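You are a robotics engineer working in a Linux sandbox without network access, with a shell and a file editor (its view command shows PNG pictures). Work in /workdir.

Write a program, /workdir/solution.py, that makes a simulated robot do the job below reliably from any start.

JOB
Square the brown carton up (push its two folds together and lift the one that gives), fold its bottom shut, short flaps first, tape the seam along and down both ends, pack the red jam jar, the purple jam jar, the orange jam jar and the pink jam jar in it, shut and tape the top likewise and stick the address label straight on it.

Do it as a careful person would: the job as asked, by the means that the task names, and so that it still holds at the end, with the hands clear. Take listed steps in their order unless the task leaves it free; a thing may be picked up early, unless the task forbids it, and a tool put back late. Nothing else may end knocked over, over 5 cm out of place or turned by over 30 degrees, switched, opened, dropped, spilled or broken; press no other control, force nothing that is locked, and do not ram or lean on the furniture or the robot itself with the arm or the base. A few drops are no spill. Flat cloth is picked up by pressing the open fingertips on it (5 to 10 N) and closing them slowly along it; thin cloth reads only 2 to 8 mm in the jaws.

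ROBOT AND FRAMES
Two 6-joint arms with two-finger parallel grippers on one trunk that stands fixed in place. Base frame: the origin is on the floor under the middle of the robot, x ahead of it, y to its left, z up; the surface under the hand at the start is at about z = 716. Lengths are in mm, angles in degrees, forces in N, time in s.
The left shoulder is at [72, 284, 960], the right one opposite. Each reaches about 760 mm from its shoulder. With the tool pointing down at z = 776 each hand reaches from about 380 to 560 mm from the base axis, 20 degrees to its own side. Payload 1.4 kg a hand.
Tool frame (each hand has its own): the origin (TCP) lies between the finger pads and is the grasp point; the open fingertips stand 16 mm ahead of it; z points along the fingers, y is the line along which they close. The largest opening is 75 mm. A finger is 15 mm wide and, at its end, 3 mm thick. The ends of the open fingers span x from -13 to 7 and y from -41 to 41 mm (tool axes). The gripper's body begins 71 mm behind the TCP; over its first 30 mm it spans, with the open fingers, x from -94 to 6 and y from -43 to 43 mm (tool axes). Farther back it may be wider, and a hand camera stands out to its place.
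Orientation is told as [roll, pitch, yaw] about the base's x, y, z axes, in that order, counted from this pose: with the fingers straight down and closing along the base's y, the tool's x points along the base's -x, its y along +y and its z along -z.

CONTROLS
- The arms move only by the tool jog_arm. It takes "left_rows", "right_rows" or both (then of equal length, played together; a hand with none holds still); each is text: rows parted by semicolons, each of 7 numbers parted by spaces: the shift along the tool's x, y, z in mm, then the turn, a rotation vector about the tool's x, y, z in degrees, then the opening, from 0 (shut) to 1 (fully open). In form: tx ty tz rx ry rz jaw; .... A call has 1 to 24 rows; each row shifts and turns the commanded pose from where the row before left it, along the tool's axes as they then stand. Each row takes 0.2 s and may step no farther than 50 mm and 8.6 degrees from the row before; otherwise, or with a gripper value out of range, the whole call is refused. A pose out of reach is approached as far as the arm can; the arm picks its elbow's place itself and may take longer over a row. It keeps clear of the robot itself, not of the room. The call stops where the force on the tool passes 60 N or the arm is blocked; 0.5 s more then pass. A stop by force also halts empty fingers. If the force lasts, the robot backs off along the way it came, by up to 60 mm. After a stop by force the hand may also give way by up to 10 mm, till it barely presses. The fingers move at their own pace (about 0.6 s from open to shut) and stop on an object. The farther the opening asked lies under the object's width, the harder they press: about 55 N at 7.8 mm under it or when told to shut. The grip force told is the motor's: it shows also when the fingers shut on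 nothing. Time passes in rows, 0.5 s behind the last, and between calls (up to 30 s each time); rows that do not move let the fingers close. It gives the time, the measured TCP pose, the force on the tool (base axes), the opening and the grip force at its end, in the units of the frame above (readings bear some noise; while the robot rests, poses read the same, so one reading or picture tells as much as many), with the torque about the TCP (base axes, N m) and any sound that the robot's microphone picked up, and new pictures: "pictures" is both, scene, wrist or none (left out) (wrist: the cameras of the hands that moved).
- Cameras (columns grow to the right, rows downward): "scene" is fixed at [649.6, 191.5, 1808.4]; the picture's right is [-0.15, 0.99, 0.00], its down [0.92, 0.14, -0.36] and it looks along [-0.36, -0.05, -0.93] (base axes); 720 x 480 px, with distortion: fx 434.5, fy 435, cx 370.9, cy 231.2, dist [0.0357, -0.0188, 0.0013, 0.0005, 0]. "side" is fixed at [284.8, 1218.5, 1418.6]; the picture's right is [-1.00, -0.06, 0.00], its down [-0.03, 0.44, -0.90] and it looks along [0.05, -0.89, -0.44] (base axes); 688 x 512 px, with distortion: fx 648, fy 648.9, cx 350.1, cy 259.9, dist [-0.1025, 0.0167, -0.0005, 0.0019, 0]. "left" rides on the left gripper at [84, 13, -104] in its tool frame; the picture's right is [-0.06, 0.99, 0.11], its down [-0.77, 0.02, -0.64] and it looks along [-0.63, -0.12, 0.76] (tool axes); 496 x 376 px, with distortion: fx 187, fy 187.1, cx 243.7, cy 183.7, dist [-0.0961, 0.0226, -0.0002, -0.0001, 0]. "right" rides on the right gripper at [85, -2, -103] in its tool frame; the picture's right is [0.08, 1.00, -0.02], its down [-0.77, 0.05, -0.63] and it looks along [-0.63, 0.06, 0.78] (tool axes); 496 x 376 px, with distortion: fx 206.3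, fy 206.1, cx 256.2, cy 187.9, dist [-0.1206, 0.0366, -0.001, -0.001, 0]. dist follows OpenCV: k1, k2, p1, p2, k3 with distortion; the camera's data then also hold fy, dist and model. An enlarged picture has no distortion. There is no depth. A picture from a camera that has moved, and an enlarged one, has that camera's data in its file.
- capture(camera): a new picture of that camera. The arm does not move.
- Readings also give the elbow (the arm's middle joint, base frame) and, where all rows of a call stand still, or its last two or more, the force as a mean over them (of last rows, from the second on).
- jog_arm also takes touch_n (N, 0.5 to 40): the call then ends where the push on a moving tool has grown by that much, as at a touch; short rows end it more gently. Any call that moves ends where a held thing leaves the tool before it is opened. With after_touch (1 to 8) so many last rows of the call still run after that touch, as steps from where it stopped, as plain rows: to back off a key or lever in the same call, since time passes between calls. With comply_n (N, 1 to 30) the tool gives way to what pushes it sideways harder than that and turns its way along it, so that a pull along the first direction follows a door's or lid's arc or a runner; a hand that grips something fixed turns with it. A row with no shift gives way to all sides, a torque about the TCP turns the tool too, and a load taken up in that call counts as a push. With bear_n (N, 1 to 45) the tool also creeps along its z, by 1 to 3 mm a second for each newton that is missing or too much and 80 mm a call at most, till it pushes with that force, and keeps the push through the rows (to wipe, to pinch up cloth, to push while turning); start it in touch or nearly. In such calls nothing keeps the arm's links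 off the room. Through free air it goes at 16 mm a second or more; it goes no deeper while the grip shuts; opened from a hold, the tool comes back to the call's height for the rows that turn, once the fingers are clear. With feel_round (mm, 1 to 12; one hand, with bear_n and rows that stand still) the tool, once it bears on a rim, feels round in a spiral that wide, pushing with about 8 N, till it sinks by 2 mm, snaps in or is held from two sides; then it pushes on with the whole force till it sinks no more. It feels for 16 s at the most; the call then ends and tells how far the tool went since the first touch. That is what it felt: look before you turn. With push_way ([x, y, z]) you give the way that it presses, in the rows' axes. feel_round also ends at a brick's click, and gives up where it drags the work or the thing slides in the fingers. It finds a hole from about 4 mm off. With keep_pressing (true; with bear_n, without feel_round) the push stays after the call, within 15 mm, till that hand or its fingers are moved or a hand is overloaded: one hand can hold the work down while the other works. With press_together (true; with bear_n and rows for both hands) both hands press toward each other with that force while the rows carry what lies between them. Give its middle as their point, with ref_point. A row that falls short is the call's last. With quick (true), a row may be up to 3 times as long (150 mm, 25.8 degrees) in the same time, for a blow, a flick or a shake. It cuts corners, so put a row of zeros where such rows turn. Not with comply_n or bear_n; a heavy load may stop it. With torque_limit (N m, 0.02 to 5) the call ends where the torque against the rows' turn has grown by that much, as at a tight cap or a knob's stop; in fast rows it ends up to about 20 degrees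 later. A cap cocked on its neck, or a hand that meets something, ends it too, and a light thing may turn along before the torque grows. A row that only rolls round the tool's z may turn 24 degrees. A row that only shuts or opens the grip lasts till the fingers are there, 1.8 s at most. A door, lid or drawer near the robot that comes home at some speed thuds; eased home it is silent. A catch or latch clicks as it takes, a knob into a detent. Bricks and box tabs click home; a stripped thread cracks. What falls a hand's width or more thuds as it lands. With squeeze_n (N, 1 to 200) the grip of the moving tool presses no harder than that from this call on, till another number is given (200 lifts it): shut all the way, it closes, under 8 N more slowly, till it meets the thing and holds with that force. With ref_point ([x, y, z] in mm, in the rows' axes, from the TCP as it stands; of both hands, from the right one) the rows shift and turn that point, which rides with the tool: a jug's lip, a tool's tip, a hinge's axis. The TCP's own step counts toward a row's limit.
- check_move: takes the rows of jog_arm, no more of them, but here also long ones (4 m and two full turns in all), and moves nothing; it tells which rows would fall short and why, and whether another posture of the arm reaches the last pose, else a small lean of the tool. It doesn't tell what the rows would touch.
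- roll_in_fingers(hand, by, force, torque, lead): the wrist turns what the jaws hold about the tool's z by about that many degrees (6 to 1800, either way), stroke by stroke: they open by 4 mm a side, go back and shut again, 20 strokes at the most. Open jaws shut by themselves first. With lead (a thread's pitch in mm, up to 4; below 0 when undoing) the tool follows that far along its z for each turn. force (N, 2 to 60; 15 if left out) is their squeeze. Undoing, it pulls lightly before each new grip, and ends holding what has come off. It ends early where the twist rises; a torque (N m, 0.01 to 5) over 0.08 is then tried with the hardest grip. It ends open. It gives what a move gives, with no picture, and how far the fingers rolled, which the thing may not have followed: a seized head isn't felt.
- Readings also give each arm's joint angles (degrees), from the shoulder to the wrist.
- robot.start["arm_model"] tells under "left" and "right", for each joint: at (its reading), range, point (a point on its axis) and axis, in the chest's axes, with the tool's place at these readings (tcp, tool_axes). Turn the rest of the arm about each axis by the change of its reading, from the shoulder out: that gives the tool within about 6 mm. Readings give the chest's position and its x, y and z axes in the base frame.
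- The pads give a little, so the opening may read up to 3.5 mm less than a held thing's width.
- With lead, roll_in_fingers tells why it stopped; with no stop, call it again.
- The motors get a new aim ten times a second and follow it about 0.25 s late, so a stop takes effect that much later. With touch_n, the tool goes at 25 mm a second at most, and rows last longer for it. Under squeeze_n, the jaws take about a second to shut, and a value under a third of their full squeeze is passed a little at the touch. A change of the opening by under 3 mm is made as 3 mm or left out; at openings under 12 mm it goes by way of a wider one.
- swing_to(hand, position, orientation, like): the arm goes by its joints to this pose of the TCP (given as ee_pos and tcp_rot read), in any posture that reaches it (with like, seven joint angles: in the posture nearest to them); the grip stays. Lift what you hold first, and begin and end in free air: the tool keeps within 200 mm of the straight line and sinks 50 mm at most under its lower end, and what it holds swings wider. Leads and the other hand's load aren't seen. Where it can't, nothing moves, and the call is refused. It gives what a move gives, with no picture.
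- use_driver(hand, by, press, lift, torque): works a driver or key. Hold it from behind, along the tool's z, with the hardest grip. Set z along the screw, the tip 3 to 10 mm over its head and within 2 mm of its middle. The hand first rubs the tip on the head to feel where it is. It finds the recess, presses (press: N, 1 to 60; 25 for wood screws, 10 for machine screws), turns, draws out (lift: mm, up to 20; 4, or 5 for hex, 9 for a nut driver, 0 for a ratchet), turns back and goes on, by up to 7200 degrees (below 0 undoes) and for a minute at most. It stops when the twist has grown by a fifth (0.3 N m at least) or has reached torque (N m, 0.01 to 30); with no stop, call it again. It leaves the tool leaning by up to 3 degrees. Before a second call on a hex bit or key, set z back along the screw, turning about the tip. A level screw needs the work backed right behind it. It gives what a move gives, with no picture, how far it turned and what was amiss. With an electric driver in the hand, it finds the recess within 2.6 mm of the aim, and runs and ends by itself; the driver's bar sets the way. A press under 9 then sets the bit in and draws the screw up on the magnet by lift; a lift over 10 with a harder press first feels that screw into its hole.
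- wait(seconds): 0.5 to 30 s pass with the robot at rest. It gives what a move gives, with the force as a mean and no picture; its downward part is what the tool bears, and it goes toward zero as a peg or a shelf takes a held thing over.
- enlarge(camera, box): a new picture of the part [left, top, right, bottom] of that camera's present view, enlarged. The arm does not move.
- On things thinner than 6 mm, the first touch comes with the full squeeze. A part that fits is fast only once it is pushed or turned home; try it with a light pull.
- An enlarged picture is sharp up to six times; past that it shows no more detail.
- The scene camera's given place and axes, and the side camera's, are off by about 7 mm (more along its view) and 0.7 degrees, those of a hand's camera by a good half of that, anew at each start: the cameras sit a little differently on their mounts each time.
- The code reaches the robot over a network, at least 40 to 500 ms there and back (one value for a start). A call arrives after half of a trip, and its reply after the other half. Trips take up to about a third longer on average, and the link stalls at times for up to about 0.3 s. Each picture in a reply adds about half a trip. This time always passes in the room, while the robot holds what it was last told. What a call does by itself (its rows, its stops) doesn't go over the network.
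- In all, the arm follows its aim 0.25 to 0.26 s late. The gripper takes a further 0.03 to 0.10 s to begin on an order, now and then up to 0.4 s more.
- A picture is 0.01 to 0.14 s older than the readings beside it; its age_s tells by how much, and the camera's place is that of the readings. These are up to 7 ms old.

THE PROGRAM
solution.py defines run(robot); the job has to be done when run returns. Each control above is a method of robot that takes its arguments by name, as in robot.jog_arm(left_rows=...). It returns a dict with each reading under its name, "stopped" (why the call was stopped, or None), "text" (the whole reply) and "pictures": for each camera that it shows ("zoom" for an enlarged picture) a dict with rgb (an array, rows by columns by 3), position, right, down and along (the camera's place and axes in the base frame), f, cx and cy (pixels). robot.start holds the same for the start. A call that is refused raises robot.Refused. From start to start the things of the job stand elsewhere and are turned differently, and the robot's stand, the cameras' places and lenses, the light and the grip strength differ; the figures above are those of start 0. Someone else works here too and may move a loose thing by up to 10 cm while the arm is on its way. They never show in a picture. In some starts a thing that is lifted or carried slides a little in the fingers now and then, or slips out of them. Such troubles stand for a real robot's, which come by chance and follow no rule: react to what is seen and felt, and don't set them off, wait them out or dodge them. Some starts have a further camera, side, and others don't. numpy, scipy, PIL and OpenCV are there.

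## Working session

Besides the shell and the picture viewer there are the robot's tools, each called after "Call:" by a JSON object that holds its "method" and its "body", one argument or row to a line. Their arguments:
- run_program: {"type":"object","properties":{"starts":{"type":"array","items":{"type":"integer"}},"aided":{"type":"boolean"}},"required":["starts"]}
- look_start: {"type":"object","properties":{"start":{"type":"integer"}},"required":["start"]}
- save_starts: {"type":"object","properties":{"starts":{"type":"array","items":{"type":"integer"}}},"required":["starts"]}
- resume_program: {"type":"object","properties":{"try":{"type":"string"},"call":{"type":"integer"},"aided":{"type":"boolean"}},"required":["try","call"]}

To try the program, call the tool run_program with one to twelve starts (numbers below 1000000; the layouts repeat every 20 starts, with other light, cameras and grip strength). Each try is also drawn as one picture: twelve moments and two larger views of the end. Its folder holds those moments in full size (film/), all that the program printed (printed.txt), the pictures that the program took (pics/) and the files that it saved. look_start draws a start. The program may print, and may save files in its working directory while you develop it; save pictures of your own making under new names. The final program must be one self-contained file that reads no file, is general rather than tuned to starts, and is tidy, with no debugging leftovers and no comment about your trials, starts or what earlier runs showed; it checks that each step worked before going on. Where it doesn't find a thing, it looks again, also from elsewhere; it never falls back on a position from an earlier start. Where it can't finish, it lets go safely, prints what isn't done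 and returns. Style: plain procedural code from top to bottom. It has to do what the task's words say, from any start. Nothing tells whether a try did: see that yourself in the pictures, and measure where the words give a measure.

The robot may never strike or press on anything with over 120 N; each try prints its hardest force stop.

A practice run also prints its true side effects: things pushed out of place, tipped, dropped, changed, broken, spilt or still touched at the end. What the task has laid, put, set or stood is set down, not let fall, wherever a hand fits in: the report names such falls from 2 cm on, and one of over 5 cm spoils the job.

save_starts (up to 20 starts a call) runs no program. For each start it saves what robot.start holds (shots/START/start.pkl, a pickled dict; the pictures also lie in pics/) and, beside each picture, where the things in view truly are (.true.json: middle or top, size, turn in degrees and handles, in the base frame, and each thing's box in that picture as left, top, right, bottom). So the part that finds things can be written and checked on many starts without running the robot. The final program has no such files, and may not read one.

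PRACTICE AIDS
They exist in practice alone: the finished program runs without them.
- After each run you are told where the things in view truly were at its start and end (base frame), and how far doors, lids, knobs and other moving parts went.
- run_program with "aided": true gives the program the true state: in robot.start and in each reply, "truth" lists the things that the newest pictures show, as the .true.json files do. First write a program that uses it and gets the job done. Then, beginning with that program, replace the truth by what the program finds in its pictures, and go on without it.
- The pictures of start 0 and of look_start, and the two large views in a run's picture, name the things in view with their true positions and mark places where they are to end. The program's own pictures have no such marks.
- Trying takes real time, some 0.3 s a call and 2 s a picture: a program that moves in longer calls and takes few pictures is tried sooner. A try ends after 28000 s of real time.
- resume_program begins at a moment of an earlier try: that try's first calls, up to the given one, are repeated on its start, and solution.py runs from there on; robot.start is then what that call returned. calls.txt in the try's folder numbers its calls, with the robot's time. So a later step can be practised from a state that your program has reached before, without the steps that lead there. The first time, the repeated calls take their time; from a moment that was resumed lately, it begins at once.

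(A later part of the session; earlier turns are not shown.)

Call:
{"method": "run_program", "body": {
  "starts": [110,112,113,114,115,116,117,118,119,120,131,140]
}}

```text
start 110: the program ran to its end; ended at 1479 s after 597 calls; force stops 0; side effects: none; picture: runs/100_start110/film.png
truly, at the start (base frame, mm): brown carton middle [360.0, 188.0, 722.0], turned -88.0 degrees; jam jar middle [407.0, -265.0, 759.0], turned -36.0 degrees; brown carton inside top [318.0, 187.0, 799.0], turned -88.0 degrees; jam jar middle [459.0, -202.0, 759.0], turned -87.0 degrees; jam jar middle [336.0, -184.0, 759.0], turned -140.0 degrees; jam jar middle [422.0, -131.0, 759.0], turned 127.0 degrees; address label middle [370.0, 560.0, 796.0], turned -51.0 degrees; brown carton left wall middle [359.0, 214.0, 729.0], turned to 2.0 degrees (shut 90.0, open 0.0); brown carton left bottom flap middle [277.0, 210.0, 729.0], turned to 0.0 degrees (shut 90.0, open 0.0); brown carton left top flap middle [442.0, 217.0, 729.0], turned to 0.0 degrees (shut 90.0, open 0.0); brown carton front bottom flap middle [274.0, 185.0, 722.0], turned to 0.0 degrees (shut 90.0, open 0.0); brown carton front top flap middle [447.0, 192.0, 722.0], turned to 0.0 degrees (shut 90.0, open 0.0); brown carton back bottom flap middle [280.0, 35.0, 731.0], turned to 0.0 degrees (shut 90.0, open 0.0); brown carton back wall middle [366.0, 39.0, 731.0], turned to 178.0 degrees (shut 90.0, open 0.0); jar tray middle [410.0, -191.0, 726.0], turned 132.0 degrees; brown carton back top flap middle [452.0, 42.0, 731.0], turned to 0.0 degrees (shut 90.0, open 0.0)
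truly, at the end (base frame, mm): brown carton middle [364.0, 132.0, 770.0], turned 36.0 degrees; jam jar middle [424.0, 124.0, 761.0], turned -103.0 degrees; brown carton inside top [408.0, 70.0, 728.0], turned 36.0 degrees; jam jar middle [465.0, 68.0, 761.0], turned 52.0 degrees; jam jar middle [350.0, 73.0, 761.0], turned 166.0 degrees; jam jar middle [392.0, 12.0, 761.0], turned -109.0 degrees; address label middle [388.0, 93.0, 821.0], turned 125.0 degrees; hand towel middle [337.0, -679.0, 881.0], its own corners [[210.0, -920.0, 881.0], [507.0, -886.0, 881.0], [460.0, -446.0, 881.0], [163.0, -480.0, 881.0]], 100% lying open; soap bar drawer middle [361.0, -612.0, 776.0], slid to 0.0 (shut 0.0, open 270.0); label feeder middle [390.0, 577.0, 758.0], turned -51.0 degrees
truly, parts that move: brown carton left wall turns from 90 (shut) to 0 (open) degrees: 2 at the start, 2 to 135 on the way, 90.1 at the end; brown carton left bottom flap turns from 90 (shut) to 0 (open) degrees: 0 at the start, -0.3 to 107 on the way, 89.7 at the end; brown carton left top flap turns from 90 (shut) to 0 (open) degrees: 0 at the start, -3.4 to 95.7 on the way, 89.9 at the end; brown carton front bottom flap turns from 90 (shut) to 0 (open) degrees: 0 at the start, -0.1 to 90.3 on the way, 90 at the end; brown carton front top flap turns from 90 (shut) to 0 (open) degrees: 0 at the start, 0 to 90.3 on the way, 90.2 at the end; brown carton back bottom flap turns from 90 (shut) to 0 (open) degrees: 0 at the start, -77.4 to 90.3 on the way, 90 at the end; brown carton back wall turns from 90 (shut) to 0 (open) degrees: 178 at the start, 45 to 178 on the way, 89.9 at the end; brown carton back top flap turns from 90 (shut) to 0 (open) degrees: 0 at the start, -1.5 to 90.3 on the way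, 90.2 at the end
The carton is packed, taped and labelled.

start 112: the program ran to its end; ended at 1236 s after 598 calls; force stops 0; side effects: none; picture: runs/100_start112/film.png
truly, at the start (base frame, mm): brown carton middle [437.0, -86.0, 714.0], turned -87.0 degrees; jam jar middle [433.0, -513.0, 749.0], turned -130.0 degrees; brown carton inside top [395.0, -88.0, 791.0], turned -87.0 degrees; jam jar middle [431.0, -449.0, 749.0], turned 111.0 degrees; jam jar middle [372.0, -431.0, 749.0], turned -137.0 degrees; jam jar middle [351.0, -510.0, 749.0], turned 84.0 degrees; address label middle [445.0, 341.0, 787.0], turned -98.0 degrees; label feeder middle [471.0, 337.0, 750.0], turned -98.0 degrees; red tape gun middle [473.0, 167.0, 741.0], turned -3.0 degrees; brown carton right bottom flap middle [364.0, -265.0, 717.0], turned to -0.0 degrees (shut 90.0, open 0.0); brown carton back bottom flap middle [358.0, -240.0, 723.0], turned to 0.0 degrees (shut 90.0, open 0.0); jar tray middle [390.0, -479.0, 718.0], turned -93.0 degrees; brown carton right wall middle [446.0, -261.0, 717.0], turned to 2.0 degrees (shut 90.0, open 0.0); brown carton back wall middle [445.0, -236.0, 723.0], turned to 178.0 degrees (shut 90.0, open 0.0); brown carton right top flap middle [528.0, -256.0, 717.0], turned to -0.0 degrees (shut 90.0, open 0.0); brown carton back top flap middle [531.0, -231.0, 723.0], turned to 0.0 degrees (shut 90.0, open 0.0)
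truly, at the end (base frame, mm): brown carton middle [462.0, -111.0, 762.0], turned -153.0 degrees; jam jar middle [449.0, 11.0, 751.0], turned -133.0 degrees; brown carton inside top [427.0, -42.0, 720.0], turned -153.0 degrees; jam jar middle [482.0, -52.0, 751.0], turned -132.0 degrees; jam jar middle [370.0, -30.0, 751.0], turned 137.0 degrees; jam jar middle [404.0, -96.0, 751.0], turned -158.0 degrees; address label middle [409.0, -19.0, 813.0], turned 117.0 degrees; hand towel middle [260.0, -885.0, 873.0], its own corners [[100.0, -1107.0, 873.0], [399.0, -1114.0, 873.0], [413.0, -671.0, 873.0], [114.0, -664.0, 873.0]], 100% lying open; soap bar drawer middle [292.0, -822.0, 768.0], slid to 0.0 (shut 0.0, open 270.0)
truly, parts that move: brown carton right bottom flap turns from 90 (shut) to 0 (open) degrees: -0 at the start, -0.1 to 100 on the way, 89.7 at the end; brown carton back bottom flap turns from 90 (shut) to 0 (open) degrees: 0 at the start, -78.6 to 90.3 on the way, 90 at the end; brown carton right wall turns from 90 (shut) to 0 (open) degrees: 2 at the start, 2 to 135 on the way, 90.3 at the end; brown carton back wall turns from 90 (shut) to 0 (open) degrees: 178 at the start, 45 to 178 on the way, 89.7 at the end; brown carton right top flap turns from 90 (shut) to 0 (open) degrees: -0 at the start, -1.9 to 98.6 on the way, 89.8 at the end; brown carton back top flap turns from 90 (shut) to 0 (open) degrees: 0 at the start, -0.4 to 90.3 on the way, 90.1 at the end; soap bar drawer slides from 0 (shut) to 270 (open) mm: 0 at the start, 0 to 0 on the way, 0 at the end; brown carton left bottom flap turns from 90 (shut) to 0 (open) degrees: 0 at the start, -3.3 to 100.1 on the way, 89.7 at the end
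The carton is packed, taped and labelled.

start 113: the program ran to its end; ended at 1276 s after 560 calls; force stops 0; side effects: none; picture: runs/100_start113/film.png
truly, at the start (base frame, mm): jam jar middle [455.0, -335.0, 751.0], turned 73.0 degrees; brown carton inside top [295.0, 97.0, 790.0], turned -99.0 degrees; jam jar middle [413.0, -236.0, 751.0], turned 63.0 degrees; jam jar middle [391.0, -371.0, 751.0], turned 72.0 degrees; jam jar middle [347.0, -274.0, 751.0], turned -46.0 degrees; address label middle [362.0, 433.0, 787.0], turned -83.0 degrees; brown carton back bottom flap middle [228.0, -44.0, 723.0], turned to 0.0 degrees (shut 90.0, open 0.0); jar tray middle [402.0, -309.0, 718.0], turned 113.0 degrees; brown carton front bottom flap middle [252.0, 104.0, 714.0], turned to 0.0 degrees (shut 90.0, open 0.0); brown carton back wall middle [313.0, -57.0, 723.0], turned to 178.0 degrees (shut 90.0, open 0.0); brown carton left bottom flap middle [259.0, 129.0, 720.0], turned to 0.0 degrees (shut 90.0, open 0.0); brown carton left wall middle [341.0, 115.0, 720.0], turned to 2.0 degrees (shut 90.0, open 0.0); brown carton right bottom flap middle [227.0, -69.0, 716.0], turned to -0.0 degrees (shut 90.0, open 0.0); brown carton right wall middle [309.0, -82.0, 716.0], turned to 2.0 degrees (shut 90.0, open 0.0); brown carton back top flap middle [398.0, -71.0, 723.0], turned to 0.0 degrees (shut 90.0, open 0.0); brown carton left top flap middle [422.0, 102.0, 720.0], turned to 0.0 degrees (shut 90.0, open 0.0)
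truly, at the end (base frame, mm): brown carton middle [451.0, -31.0, 762.0], turned -140.0 degrees; jam jar middle [414.0, 83.0, 753.0], turned 24.0 degrees; brown carton inside top [402.0, 27.0, 720.0], turned -140.0 degrees; jam jar middle [458.0, 32.0, 753.0], turned -167.0 degrees; jam jar middle [345.0, 25.0, 753.0], turned 22.0 degrees; jam jar middle [392.0, -29.0, 753.0], turned 84.0 degrees; address label middle [379.0, 53.0, 812.0], turned 130.0 degrees; hand towel middle [179.0, -790.0, 873.0], its own corners [[31.0, -1019.0, 873.0], [330.0, -1011.0, 873.0], [322.0, -569.0, 873.0], [23.0, -577.0, 873.0]], 100% lying open; soap bar drawer middle [209.0, -726.0, 767.0], slid to 0.0 (shut 0.0, open 270.0)
truly, parts that move: brown carton back bottom flap turns from 90 (shut) to 0 (open) degrees: 0 at the start, -75.2 to 90.3 on the way, 90 at the end; brown carton front bottom flap turns from 90 (shut) to 0 (open) degrees: 0 at the start, -0.8 to 90.3 on the way, 90 at the end; brown carton back wall turns from 90 (shut) to 0 (open) degrees: 178 at the start, 45 to 178 on the way, 89.5 at the end; brown carton left bottom flap turns from 90 (shut) to 0 (open) degrees: 0 at the start, -2.6 to 97.5 on the way, 89.7 at the end; brown carton left wall turns from 90 (shut) to 0 (open) degrees: 2 at the start, 2 to 135 on the way, 90.5 at the end; brown carton right bottom flap turns from 90 (shut) to 0 (open) degrees: -0 at the start, -0.3 to 98.8 on the way, 89.7 at the end; brown carton right wall turns from 90 (shut) to 0 (open) degrees: 2 at the start, 2 to 135 on the way, 90.5 at the end; brown carton back top flap turns from 90 (shut) to 0 (open) degrees: 0 at the start, -1.2 to 90.3 on the way, 90.1 at the end
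The carton is packed, taped and labelled.

start 114: the program ran to its end; ended at 1282 s after 643 calls; force stops 0; side effects: none; picture: runs/100_start114/film.png
truly, at the start (base frame, mm): brown carton middle [450.0, 0.0, 717.0], turned -75.0 degrees; jam jar middle [528.0, -445.0, 753.0], turned 168.0 degrees; brown carton inside top [409.0, -10.0, 794.0], turned -75.0 degrees; jam jar middle [460.0, -366.0, 753.0], turned -82.0 degrees; jam jar middle [366.0, -404.0, 753.0], turned -10.0 degrees; jam jar middle [414.0, -466.0, 753.0], turned -165.0 degrees; address label middle [540.0, 400.0, 790.0], turned -119.0 degrees; label feeder middle [563.0, 387.0, 753.0], turned -119.0 degrees; brown carton right bottom flap middle [414.0, -190.0, 720.0], turned to -0.0 degrees (shut 90.0, open 0.0); brown carton back bottom flap middle [404.0, -167.0, 726.0], turned to 0.0 degrees (shut 90.0, open 0.0); jar tray middle [447.0, -422.0, 721.0], turned -161.0 degrees; red tape gun middle [476.0, 210.0, 744.0], turned 16.0 degrees; brown carton right wall middle [494.0, -169.0, 720.0], turned to 2.0 degrees (shut 90.0, open 0.0); brown carton back wall middle [488.0, -145.0, 726.0], turned to 178.0 degrees (shut 90.0, open 0.0); brown carton right top flap middle [574.0, -148.0, 720.0], turned to -0.0 degrees (shut 90.0, open 0.0); brown carton back top flap middle [571.0, -123.0, 726.0], turned to 0.0 degrees (shut 90.0, open 0.0)
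truly, at the end (base frame, mm): brown carton middle [484.0, -89.0, 765.0], turned -147.0 degrees; jam jar middle [460.0, 30.0, 755.0], turned 50.0 degrees; brown carton inside top [442.0, -24.0, 723.0], turned -147.0 degrees; jam jar middle [501.0, -29.0, 755.0], turned 42.0 degrees; jam jar middle [384.0, -16.0, 755.0], turned -43.0 degrees; jam jar middle [426.0, -80.0, 755.0], turned -41.0 degrees; address label middle [425.0, 2.0, 815.0], turned 123.0 degrees; hand towel middle [360.0, -872.0, 876.0], its own corners [[221.0, -1107.0, 876.0], [519.0, -1088.0, 876.0], [495.0, -646.0, 876.0], [196.0, -665.0, 876.0]], 100% lying open; soap bar drawer middle [387.0, -807.0, 771.0], slid to 0.0 (shut 0.0, open 270.0)
truly, parts that move: brown carton right bottom flap turns from 90 (shut) to 0 (open) degrees: -0 at the start, -0.6 to 102.3 on the way, 89.7 at the end; brown carton back bottom flap turns from 90 (shut) to 0 (open) degrees: 0 at the start, -73.5 to 90.3 on the way, 90 at the end; brown carton right wall turns from 90 (shut) to 0 (open) degrees: 2 at the start, 2 to 135 on the way, 91.6 at the end; brown carton back wall turns from 90 (shut) to 0 (open) degrees: 178 at the start, 45 to 178 on the way, 88.4 at the end; brown carton right top flap turns from 90 (shut) to 0 (open) degrees: -0 at the start, -2.7 to 98 on the way, 89.8 at the end; brown carton back top flap turns from 90 (shut) to 0 (open) degrees: 0 at the start, -1.4 to 90.3 on the way, 90.1 at the end; soap bar drawer slides from 0 (shut) to 270 (open) mm: 0 at the start, 0 to 0 on the way, 0 at the end; brown carton front bottom flap turns from 90 (shut) to 0 (open) degrees: 0 at the start, -0.1 to 90.3 on the way, 90 at the end
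Could not shut and tape the top: the flaps are not shut.
The carton is packed, taped and labelled.

start 115: the program ran to its end; ended at 1179 s after 573 calls; force stops 0; side effects: none; picture: runs/100_start115/film.png
truly, at the start (base frame, mm): brown carton middle [504.0, 59.0, 712.0], turned -69.0 degrees; jam jar middle [512.0, -391.0, 751.0], turned 128.0 degrees; brown carton inside top [465.0, 44.0, 789.0], turned -69.0 degrees; jam jar middle [527.0, -306.0, 751.0], turned 171.0 degrees; jam jar middle [579.0, -408.0, 751.0], turned -90.0 degrees; jam jar middle [616.0, -310.0, 751.0], turned 141.0 degrees; address label middle [539.0, 456.0, 786.0], turned -97.0 degrees; hand towel middle [331.0, -786.0, 871.0], its own corners [[180.0, -1014.0, 871.0], [479.0, -1009.0, 871.0], [476.0, -567.0, 871.0], [177.0, -572.0, 871.0]], 100% lying open; soap bar drawer middle [361.0, -723.0, 766.0], slid to 0.0 (shut 0.0, open 270.0); brown carton left bottom flap middle [419.0, 53.0, 719.0], turned to 0.0 degrees (shut 90.0, open 0.0); brown carton front bottom flap middle [424.0, 28.0, 712.0], turned to 0.0 degrees (shut 90.0, open 0.0); brown carton left wall middle [496.0, 82.0, 719.0], turned to 2.0 degrees (shut 90.0, open 0.0); brown carton back bottom flap middle [477.0, -112.0, 721.0], turned to 0.0 degrees (shut 90.0, open 0.0); brown carton left top flap middle [573.0, 112.0, 719.0], turned to 0.0 degrees (shut 90.0, open 0.0); brown carton front top flap middle [585.0, 90.0, 712.0], turned to 0.0 degrees (shut 90.0, open 0.0); brown carton right bottom flap middle [490.0, -134.0, 715.0], turned to -0.0 degrees (shut 90.0, open 0.0)
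truly, at the end (base frame, mm): brown carton middle [493.0, -76.0, 760.0], turned -148.0 degrees; jam jar middle [475.0, 40.0, 754.0], turned 105.0 degrees; brown carton inside top [452.0, -11.0, 718.0], turned -148.0 degrees; jam jar middle [513.0, -19.0, 754.0], turned -67.0 degrees; jam jar middle [393.0, -3.0, 754.0], turned 107.0 degrees; jam jar middle [440.0, -58.0, 754.0], turned 148.0 degrees; address label middle [435.0, 13.0, 810.0], turned 122.0 degrees; hand towel middle [331.0, -786.0, 871.0], its own corners [[180.0, -1014.0, 871.0], [479.0, -1009.0, 871.0], [476.0, -567.0, 871.0], [177.0, -572.0, 871.0]], 100% lying open; soap bar drawer middle [361.0, -723.0, 766.0], slid to 0.0 (shut 0.0, open 270.0)
truly, parts that move: soap bar drawer slides from 0 (shut) to 270 (open) mm: 0 at the start, 0 to 0 on the way, 0 at the end; brown carton left bottom flap turns from 90 (shut) to 0 (open) degrees: 0 at the start, -2.6 to 100.7 on the way, 89.7 at the end; brown carton front bottom flap turns from 90 (shut) to 0 (open) degrees: 0 at the start, -0.2 to 91 on the way, 90 at the end; brown carton left wall turns from 90 (shut) to 0 (open) degrees: 2 at the start, 2 to 135 on the way, 90.1 at the end; brown carton back bottom flap turns from 90 (shut) to 0 (open) degrees: 0 at the start, -71.2 to 90.3 on the way, 90 at the end; brown carton left top flap turns from 90 (shut) to 0 (open) degrees: 0 at the start, -1 to 100.2 on the way, 89.8 at the end; brown carton front top flap turns from 90 (shut) to 0 (open) degrees: 0 at the start, -11 to 90.8 on the way, 90.1 at the end; brown carton right bottom flap turns from 90 (shut) to 0 (open) degrees: -0 at the start, -0.1 to 101.2 on the way, 89.7 at the end
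The carton is packed, taped and labelled.

start 116: the program ran to its end; ended at 1308 s after 581 calls; force stops 0; side effects: none; picture: runs/100_start116/film.png
truly, at the start (base frame, mm): brown carton middle [426.0, -1.0, 713.0], turned -97.0 degrees; jam jar middle [434.0, -439.0, 752.0], turned -117.0 degrees; brown carton inside top [384.0, 4.0, 790.0], turned -97.0 degrees; jam jar middle [483.0, -496.0, 752.0], turned -125.0 degrees; jam jar middle [472.0, -367.0, 752.0], turned -178.0 degrees; jam jar middle [518.0, -426.0, 752.0], turned -24.0 degrees; address label middle [551.0, 404.0, 786.0], turned -108.0 degrees; brown carton left bottom flap middle [347.0, 35.0, 719.0], turned to 0.0 degrees (shut 90.0, open 0.0); brown carton front bottom flap middle [340.0, 10.0, 713.0], turned to 0.0 degrees (shut 90.0, open 0.0); brown carton left wall middle [429.0, 24.0, 719.0], turned to 2.0 degrees (shut 90.0, open 0.0); brown carton back bottom flap middle [321.0, -139.0, 722.0], turned to 0.0 degrees (shut 90.0, open 0.0); hand towel middle [345.0, -856.0, 872.0], its own corners [[203.0, -1089.0, 872.0], [501.0, -1073.0, 872.0], [482.0, -631.0, 872.0], [184.0, -647.0, 872.0]], 100% lying open; soap bar drawer middle [373.0, -791.0, 767.0], slid to 0.0 (shut 0.0, open 270.0); brown carton right bottom flap middle [322.0, -164.0, 715.0], turned to -0.0 degrees (shut 90.0, open 0.0); brown carton back wall middle [407.0, -150.0, 722.0], turned to 178.0 degrees (shut 90.0, open 0.0); brown carton right wall middle [404.0, -175.0, 715.0], turned to 2.0 degrees (shut 90.0, open 0.0)
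truly, at the end (base frame, mm): brown carton middle [490.0, -84.0, 761.0], turned -146.0 degrees; jam jar middle [465.0, 34.0, 754.0], turned -123.0 degrees; brown carton inside top [447.0, -21.0, 719.0], turned -146.0 degrees; jam jar middle [503.0, -22.0, 754.0], turned -36.0 degrees; jam jar middle [392.0, -12.0, 754.0], turned 156.0 degrees; jam jar middle [430.0, -72.0, 754.0], turned 100.0 degrees; address label middle [423.0, 1.0, 811.0], turned 124.0 degrees; hand towel middle [345.0, -856.0, 872.0], its own corners [[203.0, -1089.0, 872.0], [501.0, -1073.0, 872.0], [482.0, -631.0, 872.0], [184.0, -647.0, 872.0]], 100% lying open; soap bar drawer middle [373.0, -791.0, 767.0], slid to 0.0 (shut 0.0, open 270.0)
truly, parts that move: brown carton left bottom flap turns from 90 (shut) to 0 (open) degrees: 0 at the start, -3 to 101 on the way, 89.7 at the end; brown carton front bottom flap turns from 90 (shut) to 0 (open) degrees: 0 at the start, -0.1 to 91 on the way, 90 at the end; brown carton left wall turns from 90 (shut) to 0 (open) degrees: 2 at the start, 2 to 135 on the way, 90.1 at the end; brown carton back bottom flap turns from 90 (shut) to 0 (open) degrees: 0 at the start, -73.2 to 90.3 on the way, 90 at the end; soap bar drawer slides from 0 (shut) to 270 (open) mm: 0 at the start, 0 to 0 on the way, 0 at the end; brown carton right bottom flap turns from 90 (shut) to 0 (open) degrees: -0 at the start, -0 to 102 on the way, 89.7 at the end; brown carton back wall turns from 90 (shut) to 0 (open) degrees: 178 at the start, 45 to 178 on the way, 89.9 at the end; brown carton right wall turns from 90 (shut) to 0 (open) degrees: 2 at the start, 2 to 135 on the way, 90.1 at the end
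The carton is packed, taped and labelled.

start 117: the program ran to its end; ended at 1392 s after 576 calls; force stops 0; side effects: none; picture: runs/100_start117/film.png
truly, at the start (base frame, mm): brown carton middle [413.0, -35.0, 726.0], turned -88.0 degrees; jam jar middle [502.0, -402.0, 765.0], turned 76.0 degrees; brown carton inside top [371.0, -36.0, 803.0], turned -88.0 degrees; jam jar middle [464.0, -479.0, 765.0], turned 95.0 degrees; jam jar middle [534.0, -497.0, 765.0], turned -80.0 degrees; jam jar middle [436.0, -386.0, 765.0], turned 14.0 degrees; address label middle [367.0, 360.0, 799.0], turned -115.0 degrees; brown carton left bottom flap middle [330.0, -13.0, 732.0], turned to 0.0 degrees (shut 90.0, open 0.0); brown carton front bottom flap middle [327.0, -38.0, 726.0], turned to 0.0 degrees (shut 90.0, open 0.0); hand towel middle [302.0, -889.0, 885.0], its own corners [[166.0, -1126.0, 885.0], [464.0, -1102.0, 885.0], [433.0, -661.0, 885.0], [135.0, -684.0, 885.0]], 100% lying open; brown carton left wall middle [413.0, -10.0, 732.0], turned to 2.0 degrees (shut 90.0, open 0.0); soap bar drawer middle [328.0, -824.0, 780.0], slid to 0.0 (shut 0.0, open 270.0); brown carton back bottom flap middle [332.0, -188.0, 735.0], turned to 0.0 degrees (shut 90.0, open 0.0); brown carton right bottom flap middle [336.0, -213.0, 729.0], turned to -0.0 degrees (shut 90.0, open 0.0); brown carton left top flap middle [495.0, -8.0, 732.0], turned to 0.0 degrees (shut 90.0, open 0.0); brown carton back wall middle [418.0, -185.0, 735.0], turned to 178.0 degrees (shut 90.0, open 0.0)
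truly, at the end (base frame, mm): brown carton middle [455.0, -111.0, 774.0], turned -152.0 degrees; jam jar middle [442.0, 10.0, 767.0], turned 14.0 degrees; brown carton inside top [419.0, -43.0, 732.0], turned -152.0 degrees; jam jar middle [475.0, -50.0, 767.0], turned -147.0 degrees; jam jar middle [361.0, -29.0, 767.0], turned 134.0 degrees; jam jar middle [396.0, -93.0, 767.0], turned 131.0 degrees; address label middle [407.0, -19.0, 824.0], turned 118.0 degrees; hand towel middle [302.0, -889.0, 885.0], its own corners [[166.0, -1126.0, 885.0], [464.0, -1102.0, 885.0], [433.0, -661.0, 885.0], [135.0, -684.0, 885.0]], 100% lying open; soap bar drawer middle [328.0, -824.0, 780.0], slid to 0.0 (shut 0.0, open 270.0)
truly, parts that move: brown carton left bottom flap turns from 90 (shut) to 0 (open) degrees: 0 at the start, -2.9 to 99 on the way, 89.7 at the end; brown carton front bottom flap turns from 90 (shut) to 0 (open) degrees: 0 at the start, -3.1 to 90.3 on the way, 90 at the end; brown carton left wall turns from 90 (shut) to 0 (open) degrees: 2 at the start, 2 to 135 on the way, 90.5 at the end; soap bar drawer slides from 0 (shut) to 270 (open) mm: 0 at the start, 0 to 0 on the way, 0 at the end; brown carton back bottom flap turns from 90 (shut) to 0 (open) degrees: 0 at the start, -79.3 to 90.3 on the way, 90 at the end; brown carton right bottom flap turns from 90 (shut) to 0 (open) degrees: -0 at the start, -0.3 to 99.3 on the way, 89.7 at the end; brown carton left top flap turns from 90 (shut) to 0 (open) degrees: 0 at the start, -4.9 to 100.9 on the way, 89.8 at the end; brown carton back wall turns from 90 (shut) to 0 (open) degrees: 178 at the start, 45 to 178 on the way, 89.5 at the end
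The carton is packed, taped and labelled.

start 118: the program ran to its end; ended at 1184 s after 578 calls; force stops 0; side effects: none; picture: runs/100_start118/film.png
truly, at the start (base frame, mm): jam jar middle [416.0, -338.0, 752.0], turned -123.0 degrees; brown carton inside top [389.0, 114.0, 792.0], turned -111.0 degrees; jam jar middle [388.0, -271.0, 752.0], turned -77.0 degrees; jam jar middle [461.0, -255.0, 752.0], turned -79.0 degrees; jam jar middle [513.0, -317.0, 752.0], turned -17.0 degrees; address label middle [495.0, 429.0, 789.0], turned -59.0 degrees; hand towel middle [301.0, -788.0, 874.0], its own corners [[158.0, -1021.0, 874.0], [457.0, -1006.0, 874.0], [439.0, -564.0, 874.0], [140.0, -578.0, 874.0]], 100% lying open; brown carton front bottom flap middle [347.0, 130.0, 715.0], turned to 0.0 degrees (shut 90.0, open 0.0); soap bar drawer middle [329.0, -723.0, 769.0], slid to 0.0 (shut 0.0, open 270.0); brown carton left bottom flap middle [360.0, 152.0, 722.0], turned to 0.0 degrees (shut 90.0, open 0.0); brown carton back bottom flap middle [293.0, -10.0, 724.0], turned to 0.0 degrees (shut 90.0, open 0.0); brown carton left wall middle [437.0, 122.0, 722.0], turned to 2.0 degrees (shut 90.0, open 0.0); brown carton right bottom flap middle [288.0, -35.0, 718.0], turned to -0.0 degrees (shut 90.0, open 0.0); brown carton back wall middle [374.0, -41.0, 724.0], turned to 178.0 degrees (shut 90.0, open 0.0); brown carton right wall middle [364.0, -65.0, 718.0], turned to 2.0 degrees (shut 90.0, open 0.0); brown carton left top flap middle [514.0, 92.0, 722.0], turned to 0.0 degrees (shut 90.0, open 0.0)
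truly, at the end (base frame, mm): brown carton middle [382.0, 33.0, 763.0], turned 29.0 degrees; jam jar middle [449.0, 12.0, 754.0], turned -148.0 degrees; brown carton inside top [419.0, -34.0, 721.0], turned 29.0 degrees; jam jar middle [483.0, -51.0, 754.0], turned 40.0 degrees; jam jar middle [361.0, -27.0, 754.0], turned -128.0 degrees; jam jar middle [397.0, -93.0, 754.0], turned 103.0 degrees; address label middle [407.0, -2.0, 814.0], turned -61.0 degrees; hand towel middle [301.0, -788.0, 874.0], its own corners [[158.0, -1021.0, 874.0], [457.0, -1006.0, 874.0], [439.0, -564.0, 874.0], [140.0, -578.0, 874.0]], 100% lying open; soap bar drawer middle [329.0, -723.0, 769.0], slid to 0.0 (shut 0.0, open 270.0)
truly, parts that move: brown carton front bottom flap turns from 90 (shut) to 0 (open) degrees: 0 at the start, -0.1 to 90.3 on the way, 90 at the end; soap bar drawer slides from 0 (shut) to 270 (open) mm: 0 at the start, 0 to 0 on the way, 0 at the end; brown carton left bottom flap turns from 90 (shut) to 0 (open) degrees: 0 at the start, 0 to 101.9 on the way, 89.7 at the end; brown carton back bottom flap turns from 90 (shut) to 0 (open) degrees: 0 at the start, -78.5 to 90.3 on the way, 90 at the end; brown carton left wall turns from 90 (shut) to 0 (open) degrees: 2 at the start, 2 to 93 on the way, 89.4 at the end; brown carton right bottom flap turns from 90 (shut) to 0 (open) degrees: -0 at the start, -3.8 to 99.8 on the way, 89.7 at the end; brown carton back wall turns from 90 (shut) to 0 (open) degrees: 178 at the start, 45 to 178 on the way, 90.6 at the end; brown carton right wall turns from 90 (shut) to 0 (open) degrees: 2 at the start, 2 to 135 on the way, 89.4 at the end
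The carton is packed, taped and labelled.

start 119: the program ran to its end; ended at 1752 s after 737 calls; force stops 0; side effects: none; picture: runs/100_start119/film.png
truly, at the start (base frame, mm): brown carton middle [441.0, 152.0, 726.0], turned -85.0 degrees; jam jar middle [397.0, -208.0, 762.0], turned -114.0 degrees; brown carton inside top [399.0, 149.0, 803.0], turned -85.0 degrees; jam jar middle [423.0, -276.0, 762.0], turned 78.0 degrees; jam jar middle [462.0, -184.0, 762.0], turned -109.0 degrees; jam jar middle [492.0, -284.0, 762.0], turned -29.0 degrees; address label middle [448.0, 555.0, 800.0], turned -91.0 degrees; hand towel middle [390.0, -713.0, 885.0], its own corners [[259.0, -953.0, 885.0], [556.0, -923.0, 885.0], [516.0, -483.0, 885.0], [219.0, -512.0, 885.0]], 100% lying open; brown carton left bottom flap middle [357.0, 171.0, 733.0], turned to 0.0 degrees (shut 90.0, open 0.0); brown carton front bottom flap middle [355.0, 145.0, 726.0], turned to 0.0 degrees (shut 90.0, open 0.0); soap bar drawer middle [415.0, -647.0, 780.0], slid to 0.0 (shut 0.0, open 270.0); brown carton left wall middle [439.0, 177.0, 733.0], turned to 2.0 degrees (shut 90.0, open 0.0); brown carton back bottom flap middle [367.0, -4.0, 735.0], turned to 0.0 degrees (shut 90.0, open 0.0); brown carton right bottom flap middle [373.0, -29.0, 729.0], turned to -0.0 degrees (shut 90.0, open 0.0); brown carton back wall middle [453.0, 3.0, 735.0], turned to 178.0 degrees (shut 90.0, open 0.0); brown carton left top flap middle [522.0, 184.0, 733.0], turned to 0.0 degrees (shut 90.0, open 0.0)
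truly, at the end (base frame, mm): brown carton middle [414.0, 67.0, 774.0], turned 39.0 degrees; jam jar middle [441.0, 143.0, 757.0], turned 135.0 degrees; brown carton inside top [463.0, 8.0, 732.0], turned 39.0 degrees; jam jar middle [534.0, 4.0, 764.0], turned -139.0 degrees; jam jar middle [390.0, 113.0, 757.0], turned -179.0 degrees; jam jar middle [467.0, -48.0, 764.0], turned 104.0 degrees; address label middle [439.0, 29.0, 824.0], turned 129.0 degrees; hand towel middle [390.0, -713.0, 885.0], its own corners [[259.0, -953.0, 885.0], [556.0, -923.0, 885.0], [516.0, -483.0, 885.0], [219.0, -512.0, 885.0]], 100% lying open; soap bar drawer middle [415.0, -647.0, 780.0], slid to 0.0 (shut 0.0, open 270.0); label feeder middle [474.0, 554.0, 762.0], turned -91.0 degrees
truly, parts that move: brown carton left bottom flap turns from 90 (shut) to 0 (open) degrees: 0 at the start, 0 to 101.9 on the way, 89.7 at the end; brown carton front bottom flap turns from 90 (shut) to 0 (open) degrees: 0 at the start, -0.1 to 90.3 on the way, 90 at the end; soap bar drawer slides from 0 (shut) to 270 (open) mm: 0 at the start, 0 to 0 on the way, 0 at the end; brown carton left wall turns from 90 (shut) to 0 (open) degrees: 2 at the start, 2 to 100.9 on the way, 91.5 at the end; brown carton back bottom flap turns from 90 (shut) to 0 (open) degrees: 0 at the start, -64.8 to 90.3 on the way, 90 at the end; brown carton right bottom flap turns from 90 (shut) to 0 (open) degrees: -0 at the start, -2.2 to 101.4 on the way, 89.7 at the end; brown carton back wall turns from 90 (shut) to 0 (open) degrees: 178 at the start, 45 to 178 on the way, 88.5 at the end; brown carton left top flap turns from 90 (shut) to 0 (open) degrees: 0 at the start, -2.5 to 104.9 on the way, 89.8 at the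 end
Could not pack the red jam jar: the hand is held back.
The left arm keeps its count for now: it found no way there; nothing moved
Could not shut and tape the top: the flap does not fold.
The carton is packed, taped and labelled.

start 120: the program ran to its end; ended at 1456 s after 658 calls; force stops 1, the hardest at 60 N; side effects: none; picture: runs/100_start120/film.png
truly, at the start (base frame, mm): jam jar middle [200.0, -473.0, 756.0], turned 165.0 degrees; brown carton inside top [333.0, 65.0, 794.0], turned -121.0 degrees; jam jar middle [276.0, -470.0, 756.0], turned 31.0 degrees; jam jar middle [204.0, -359.0, 756.0], turned -46.0 degrees; jam jar middle [297.0, -369.0, 756.0], turned 140.0 degrees; address label middle [305.0, 418.0, 791.0], turned -88.0 degrees; brown carton back bottom flap middle [218.0, -41.0, 727.0], turned to 0.0 degrees (shut 90.0, open 0.0); brown carton back wall middle [292.0, -85.0, 727.0], turned to 178.0 degrees (shut 90.0, open 0.0); brown carton front bottom flap middle [295.0, 88.0, 718.0], turned to 0.0 degrees (shut 90.0, open 0.0); brown carton left bottom flap middle [311.0, 107.0, 724.0], turned to 0.0 degrees (shut 90.0, open 0.0); brown carton right bottom flap middle [208.0, -64.0, 720.0], turned to -0.0 degrees (shut 90.0, open 0.0); brown carton left wall middle [382.0, 65.0, 724.0], turned to 2.0 degrees (shut 90.0, open 0.0); brown carton right wall middle [279.0, -107.0, 720.0], turned to 2.0 degrees (shut 90.0, open 0.0); brown carton right top flap middle [350.0, -149.0, 720.0], turned to -0.0 degrees (shut 90.0, open 0.0); brown carton back top flap middle [366.0, -130.0, 727.0], turned to 0.0 degrees (shut 90.0, open 0.0); jar tray middle [259.0, -417.0, 721.0], turned 173.0 degrees
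truly, at the end (base frame, mm): brown carton middle [450.0, -50.0, 766.0], turned -146.0 degrees; jam jar middle [426.0, 64.0, 759.0], turned 111.0 degrees; brown carton inside top [407.0, 13.0, 724.0], turned -146.0 degrees; jam jar middle [459.0, 10.0, 759.0], turned 155.0 degrees; jam jar middle [352.0, 8.0, 759.0], turned -102.0 degrees; jam jar middle [384.0, -41.0, 759.0], turned -60.0 degrees; address label middle [396.0, 37.0, 816.0], turned 124.0 degrees; hand towel middle [186.0, -833.0, 877.0], its own corners [[44.0, -1067.0, 877.0], [342.0, -1050.0, 877.0], [322.0, -608.0, 877.0], [24.0, -625.0, 877.0]], 100% lying open; soap bar drawer middle [213.0, -768.0, 771.0], slid to 0.0 (shut 0.0, open 270.0); jar tray middle [259.0, -417.0, 721.0], turned 173.0 degrees; label feeder middle [331.0, 419.0, 753.0], turned -88.0 degrees
truly, parts that move: brown carton back bottom flap turns from 90 (shut) to 0 (open) degrees: 0 at the start, -78.1 to 90.3 on the way, 90 at the end; brown carton back wall turns from 90 (shut) to 0 (open) degrees: 178 at the start, 45 to 178 on the way, 91.1 at the end; brown carton front bottom flap turns from 90 (shut) to 0 (open) degrees: 0 at the start, -0.1 to 90.3 on the way, 90 at the end; brown carton left bottom flap turns from 90 (shut) to 0 (open) degrees: 0 at the start, -3.5 to 98.7 on the way, 89.7 at the end; brown carton right bottom flap turns from 90 (shut) to 0 (open) degrees: -0 at the start, -0.3 to 99.9 on the way, 89.7 at the end; brown carton left wall turns from 90 (shut) to 0 (open) degrees: 2 at the start, 2 to 135 on the way, 88.9 at the end; brown carton right wall turns from 90 (shut) to 0 (open) degrees: 2 at the start, 2 to 106.8 on the way, 88.9 at the end; brown carton right top flap turns from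 90 (shut) to 0 (open) degrees: -0 at the start, -5.5 to 99.5 on the way, 89.8 at the end
Could not square the carton up: the carton does not slide.
Could not put the tape gun back: stopped in row 17 (left hand): the held thing left the tool; the commanded pose is now the measured one.
Could not put the tape gun back: stopped in row 1 (left hand): the force on the tool passed its limit at 60 N (the readings are from after the stop); the commanded pose is now the measured one.
The carton is packed, taped and labelled.

start 131: the program ran to its end; ended at 1204 s after 562 calls; force stops 0; side effects: none; picture: runs/100_start131/film.png
truly, at the start (base frame, mm): brown carton middle [348.0, 9.0, 730.0], turned -93.0 degrees; jam jar middle [367.0, -402.0, 765.0], turned 61.0 degrees; brown carton inside top [306.0, 11.0, 807.0], turned -93.0 degrees; jam jar middle [301.0, -464.0, 765.0], turned 128.0 degrees; jam jar middle [327.0, -524.0, 765.0], turned -150.0 degrees; jam jar middle [400.0, -490.0, 765.0], turned -28.0 degrees; address label middle [375.0, 349.0, 803.0], turned -93.0 degrees; brown carton front bottom flap middle [261.0, 13.0, 730.0], turned to 0.0 degrees (shut 90.0, open 0.0); brown carton left bottom flap middle [267.0, 38.0, 736.0], turned to 0.0 degrees (shut 90.0, open 0.0); brown carton back bottom flap middle [253.0, -136.0, 739.0], turned to 0.0 degrees (shut 90.0, open 0.0); brown carton left wall middle [349.0, 34.0, 736.0], turned to 2.0 degrees (shut 90.0, open 0.0); brown carton back wall middle [340.0, -141.0, 739.0], turned to 178.0 degrees (shut 90.0, open 0.0); brown carton right bottom flap middle [256.0, -162.0, 732.0], turned to -0.0 degrees (shut 90.0, open 0.0); brown carton right wall middle [338.0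, -166.0, 732.0], turned to 2.0 degrees (shut 90.0, open 0.0); brown carton left top flap middle [431.0, 29.0, 736.0], turned to 0.0 degrees (shut 90.0, open 0.0); brown carton front top flap middle [434.0, 4.0, 730.0], turned to 0.0 degrees (shut 90.0, open 0.0)
truly, at the end (base frame, mm): brown carton middle [434.0, -119.0, 778.0], turned -135.0 degrees; jam jar middle [387.0, -4.0, 767.0], turned 27.0 degrees; brown carton inside top [380.0, -65.0, 736.0], turned -135.0 degrees; jam jar middle [440.0, -57.0, 767.0], turned -49.0 degrees; jam jar middle [324.0, -68.0, 767.0], turned 165.0 degrees; jam jar middle [376.0, -123.0, 767.0], turned 107.0 degrees; address label middle [359.0, -38.0, 828.0], turned 135.0 degrees; hand towel middle [155.0, -862.0, 889.0], its own corners [[0.0, -1087.0, 889.0], [299.0, -1088.0, 889.0], [304.0, -645.0, 889.0], [5.0, -644.0, 889.0]], 100% lying open; soap bar drawer middle [186.0, -799.0, 784.0], slid to 0.0 (shut 0.0, open 270.0); jar tray middle [350.0, -479.0, 734.0], turned -149.0 degrees
truly, parts that move: brown carton front bottom flap turns from 90 (shut) to 0 (open) degrees: 0 at the start, -1.1 to 90.6 on the way, 90 at the end; brown carton left bottom flap turns from 90 (shut) to 0 (open) degrees: 0 at the start, -3.4 to 98.3 on the way, 89.7 at the end; brown carton back bottom flap turns from 90 (shut) to 0 (open) degrees: 0 at the start, -68.7 to 90.3 on the way, 90 at the end; brown carton left wall turns from 90 (shut) to 0 (open) degrees: 2 at the start, 2 to 106.7 on the way, 91.1 at the end; brown carton back wall turns from 90 (shut) to 0 (open) degrees: 178 at the start, 45 to 178 on the way, 88.9 at the end; brown carton right bottom flap turns from 90 (shut) to 0 (open) degrees: -0 at the start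, -0 to 98.8 on the way, 89.7 at the end; brown carton right wall turns from 90 (shut) to 0 (open) degrees: 2 at the start, 2 to 135 on the way, 91.1 at the end; brown carton left top flap turns from 90 (shut) to 0 (open) degrees: 0 at the start, -1.6 to 99 on the way, 89.8 at the end
The carton is packed, taped and labelled.

start 140: the program ran to its end; ended at 1395 s after 572 calls; force stops 0; side effects: none; picture: runs/100_start140/film.png
truly, at the start (base frame, mm): brown carton middle [369.0, 43.0, 718.0], turned -121.0 degrees; jam jar middle [200.0, -473.0, 756.0], turned 165.0 degrees; brown carton inside top [333.0, 65.0, 794.0], turned -121.0 degrees; jam jar middle [276.0, -470.0, 756.0], turned 31.0 degrees; jam jar middle [204.0, -359.0, 756.0], turned -46.0 degrees; jam jar middle [298.0, -369.0, 756.0], turned 140.0 degrees; address label middle [305.0, 418.0, 791.0], turned -88.0 degrees; brown carton back bottom flap middle [218.0, -41.0, 727.0], turned to 0.0 degrees (shut 90.0, open 0.0); brown carton back wall middle [292.0, -85.0, 727.0], turned to 178.0 degrees (shut 90.0, open 0.0); brown carton front bottom flap middle [295.0, 88.0, 718.0], turned to 0.0 degrees (shut 90.0, open 0.0); brown carton right bottom flap middle [208.0, -64.0, 720.0], turned to -0.0 degrees (shut 90.0, open 0.0); brown carton left bottom flap middle [311.0, 107.0, 724.0], turned to 0.0 degrees (shut 90.0, open 0.0); brown carton right wall middle [279.0, -107.0, 720.0], turned to 2.0 degrees (shut 90.0, open 0.0); brown carton left wall middle [382.0, 65.0, 724.0], turned to 2.0 degrees (shut 90.0, open 0.0); brown carton back top flap middle [366.0, -129.0, 727.0], turned to 0.0 degrees (shut 90.0, open 0.0); brown carton front top flap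 middle [443.0, -1.0, 718.0], turned to 0.0 degrees (shut 90.0, open 0.0)
truly, at the end (base frame, mm): brown carton middle [451.0, -52.0, 766.0], turned -140.0 degrees; jam jar middle [414.0, 63.0, 759.0], turned 118.0 degrees; brown carton inside top [402.0, 7.0, 724.0], turned -140.0 degrees; jam jar middle [458.0, 13.0, 759.0], turned 164.0 degrees; jam jar middle [350.0, 0.0, 759.0], turned -97.0 degrees; jam jar middle [390.0, -48.0, 759.0], turned -114.0 degrees; address label middle [381.0, 34.0, 817.0], turned 131.0 degrees; hand towel middle [186.0, -833.0, 877.0], its own corners [[44.0, -1067.0, 877.0], [343.0, -1050.0, 877.0], [322.0, -608.0, 877.0], [24.0, -625.0, 877.0]], 100% lying open; soap bar drawer middle [213.0, -768.0, 771.0], slid to 0.0 (shut 0.0, open 270.0); jar tray middle [259.0, -419.0, 721.0], turned 172.0 degrees; label feeder middle [331.0, 419.0, 753.0], turned -88.0 degrees
truly, parts that move: brown carton back bottom flap turns from 90 (shut) to 0 (open) degrees: 0 at the start, -70.3 to 90.3 on the way, 90 at the end; brown carton back wall turns from 90 (shut) to 0 (open) degrees: 178 at the start, 45 to 178 on the way, 88.2 at the end; brown carton front bottom flap turns from 90 (shut) to 0 (open) degrees: 0 at the start, -0.1 to 90.3 on the way, 90 at the end; brown carton right bottom flap turns from 90 (shut) to 0 (open) degrees: -0 at the start, -0.1 to 96.4 on the way, 89.7 at the end; brown carton left bottom flap turns from 90 (shut) to 0 (open) degrees: 0 at the start, -3.3 to 96.5 on the way, 89.7 at the end; brown carton right wall turns from 90 (shut) to 0 (open) degrees: 2 at the start, 2 to 107 on the way, 91.8 at the end; brown carton left wall turns from 90 (shut) to 0 (open) degrees: 2 at the start, 2 to 135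 on the way, 91.7 at the end; brown carton back top flap turns from 90 (shut) to 0 (open) degrees: 0 at the start, -1.3 to 90.3 on the way, 90 at the end
The carton is packed, taped and labelled.
```

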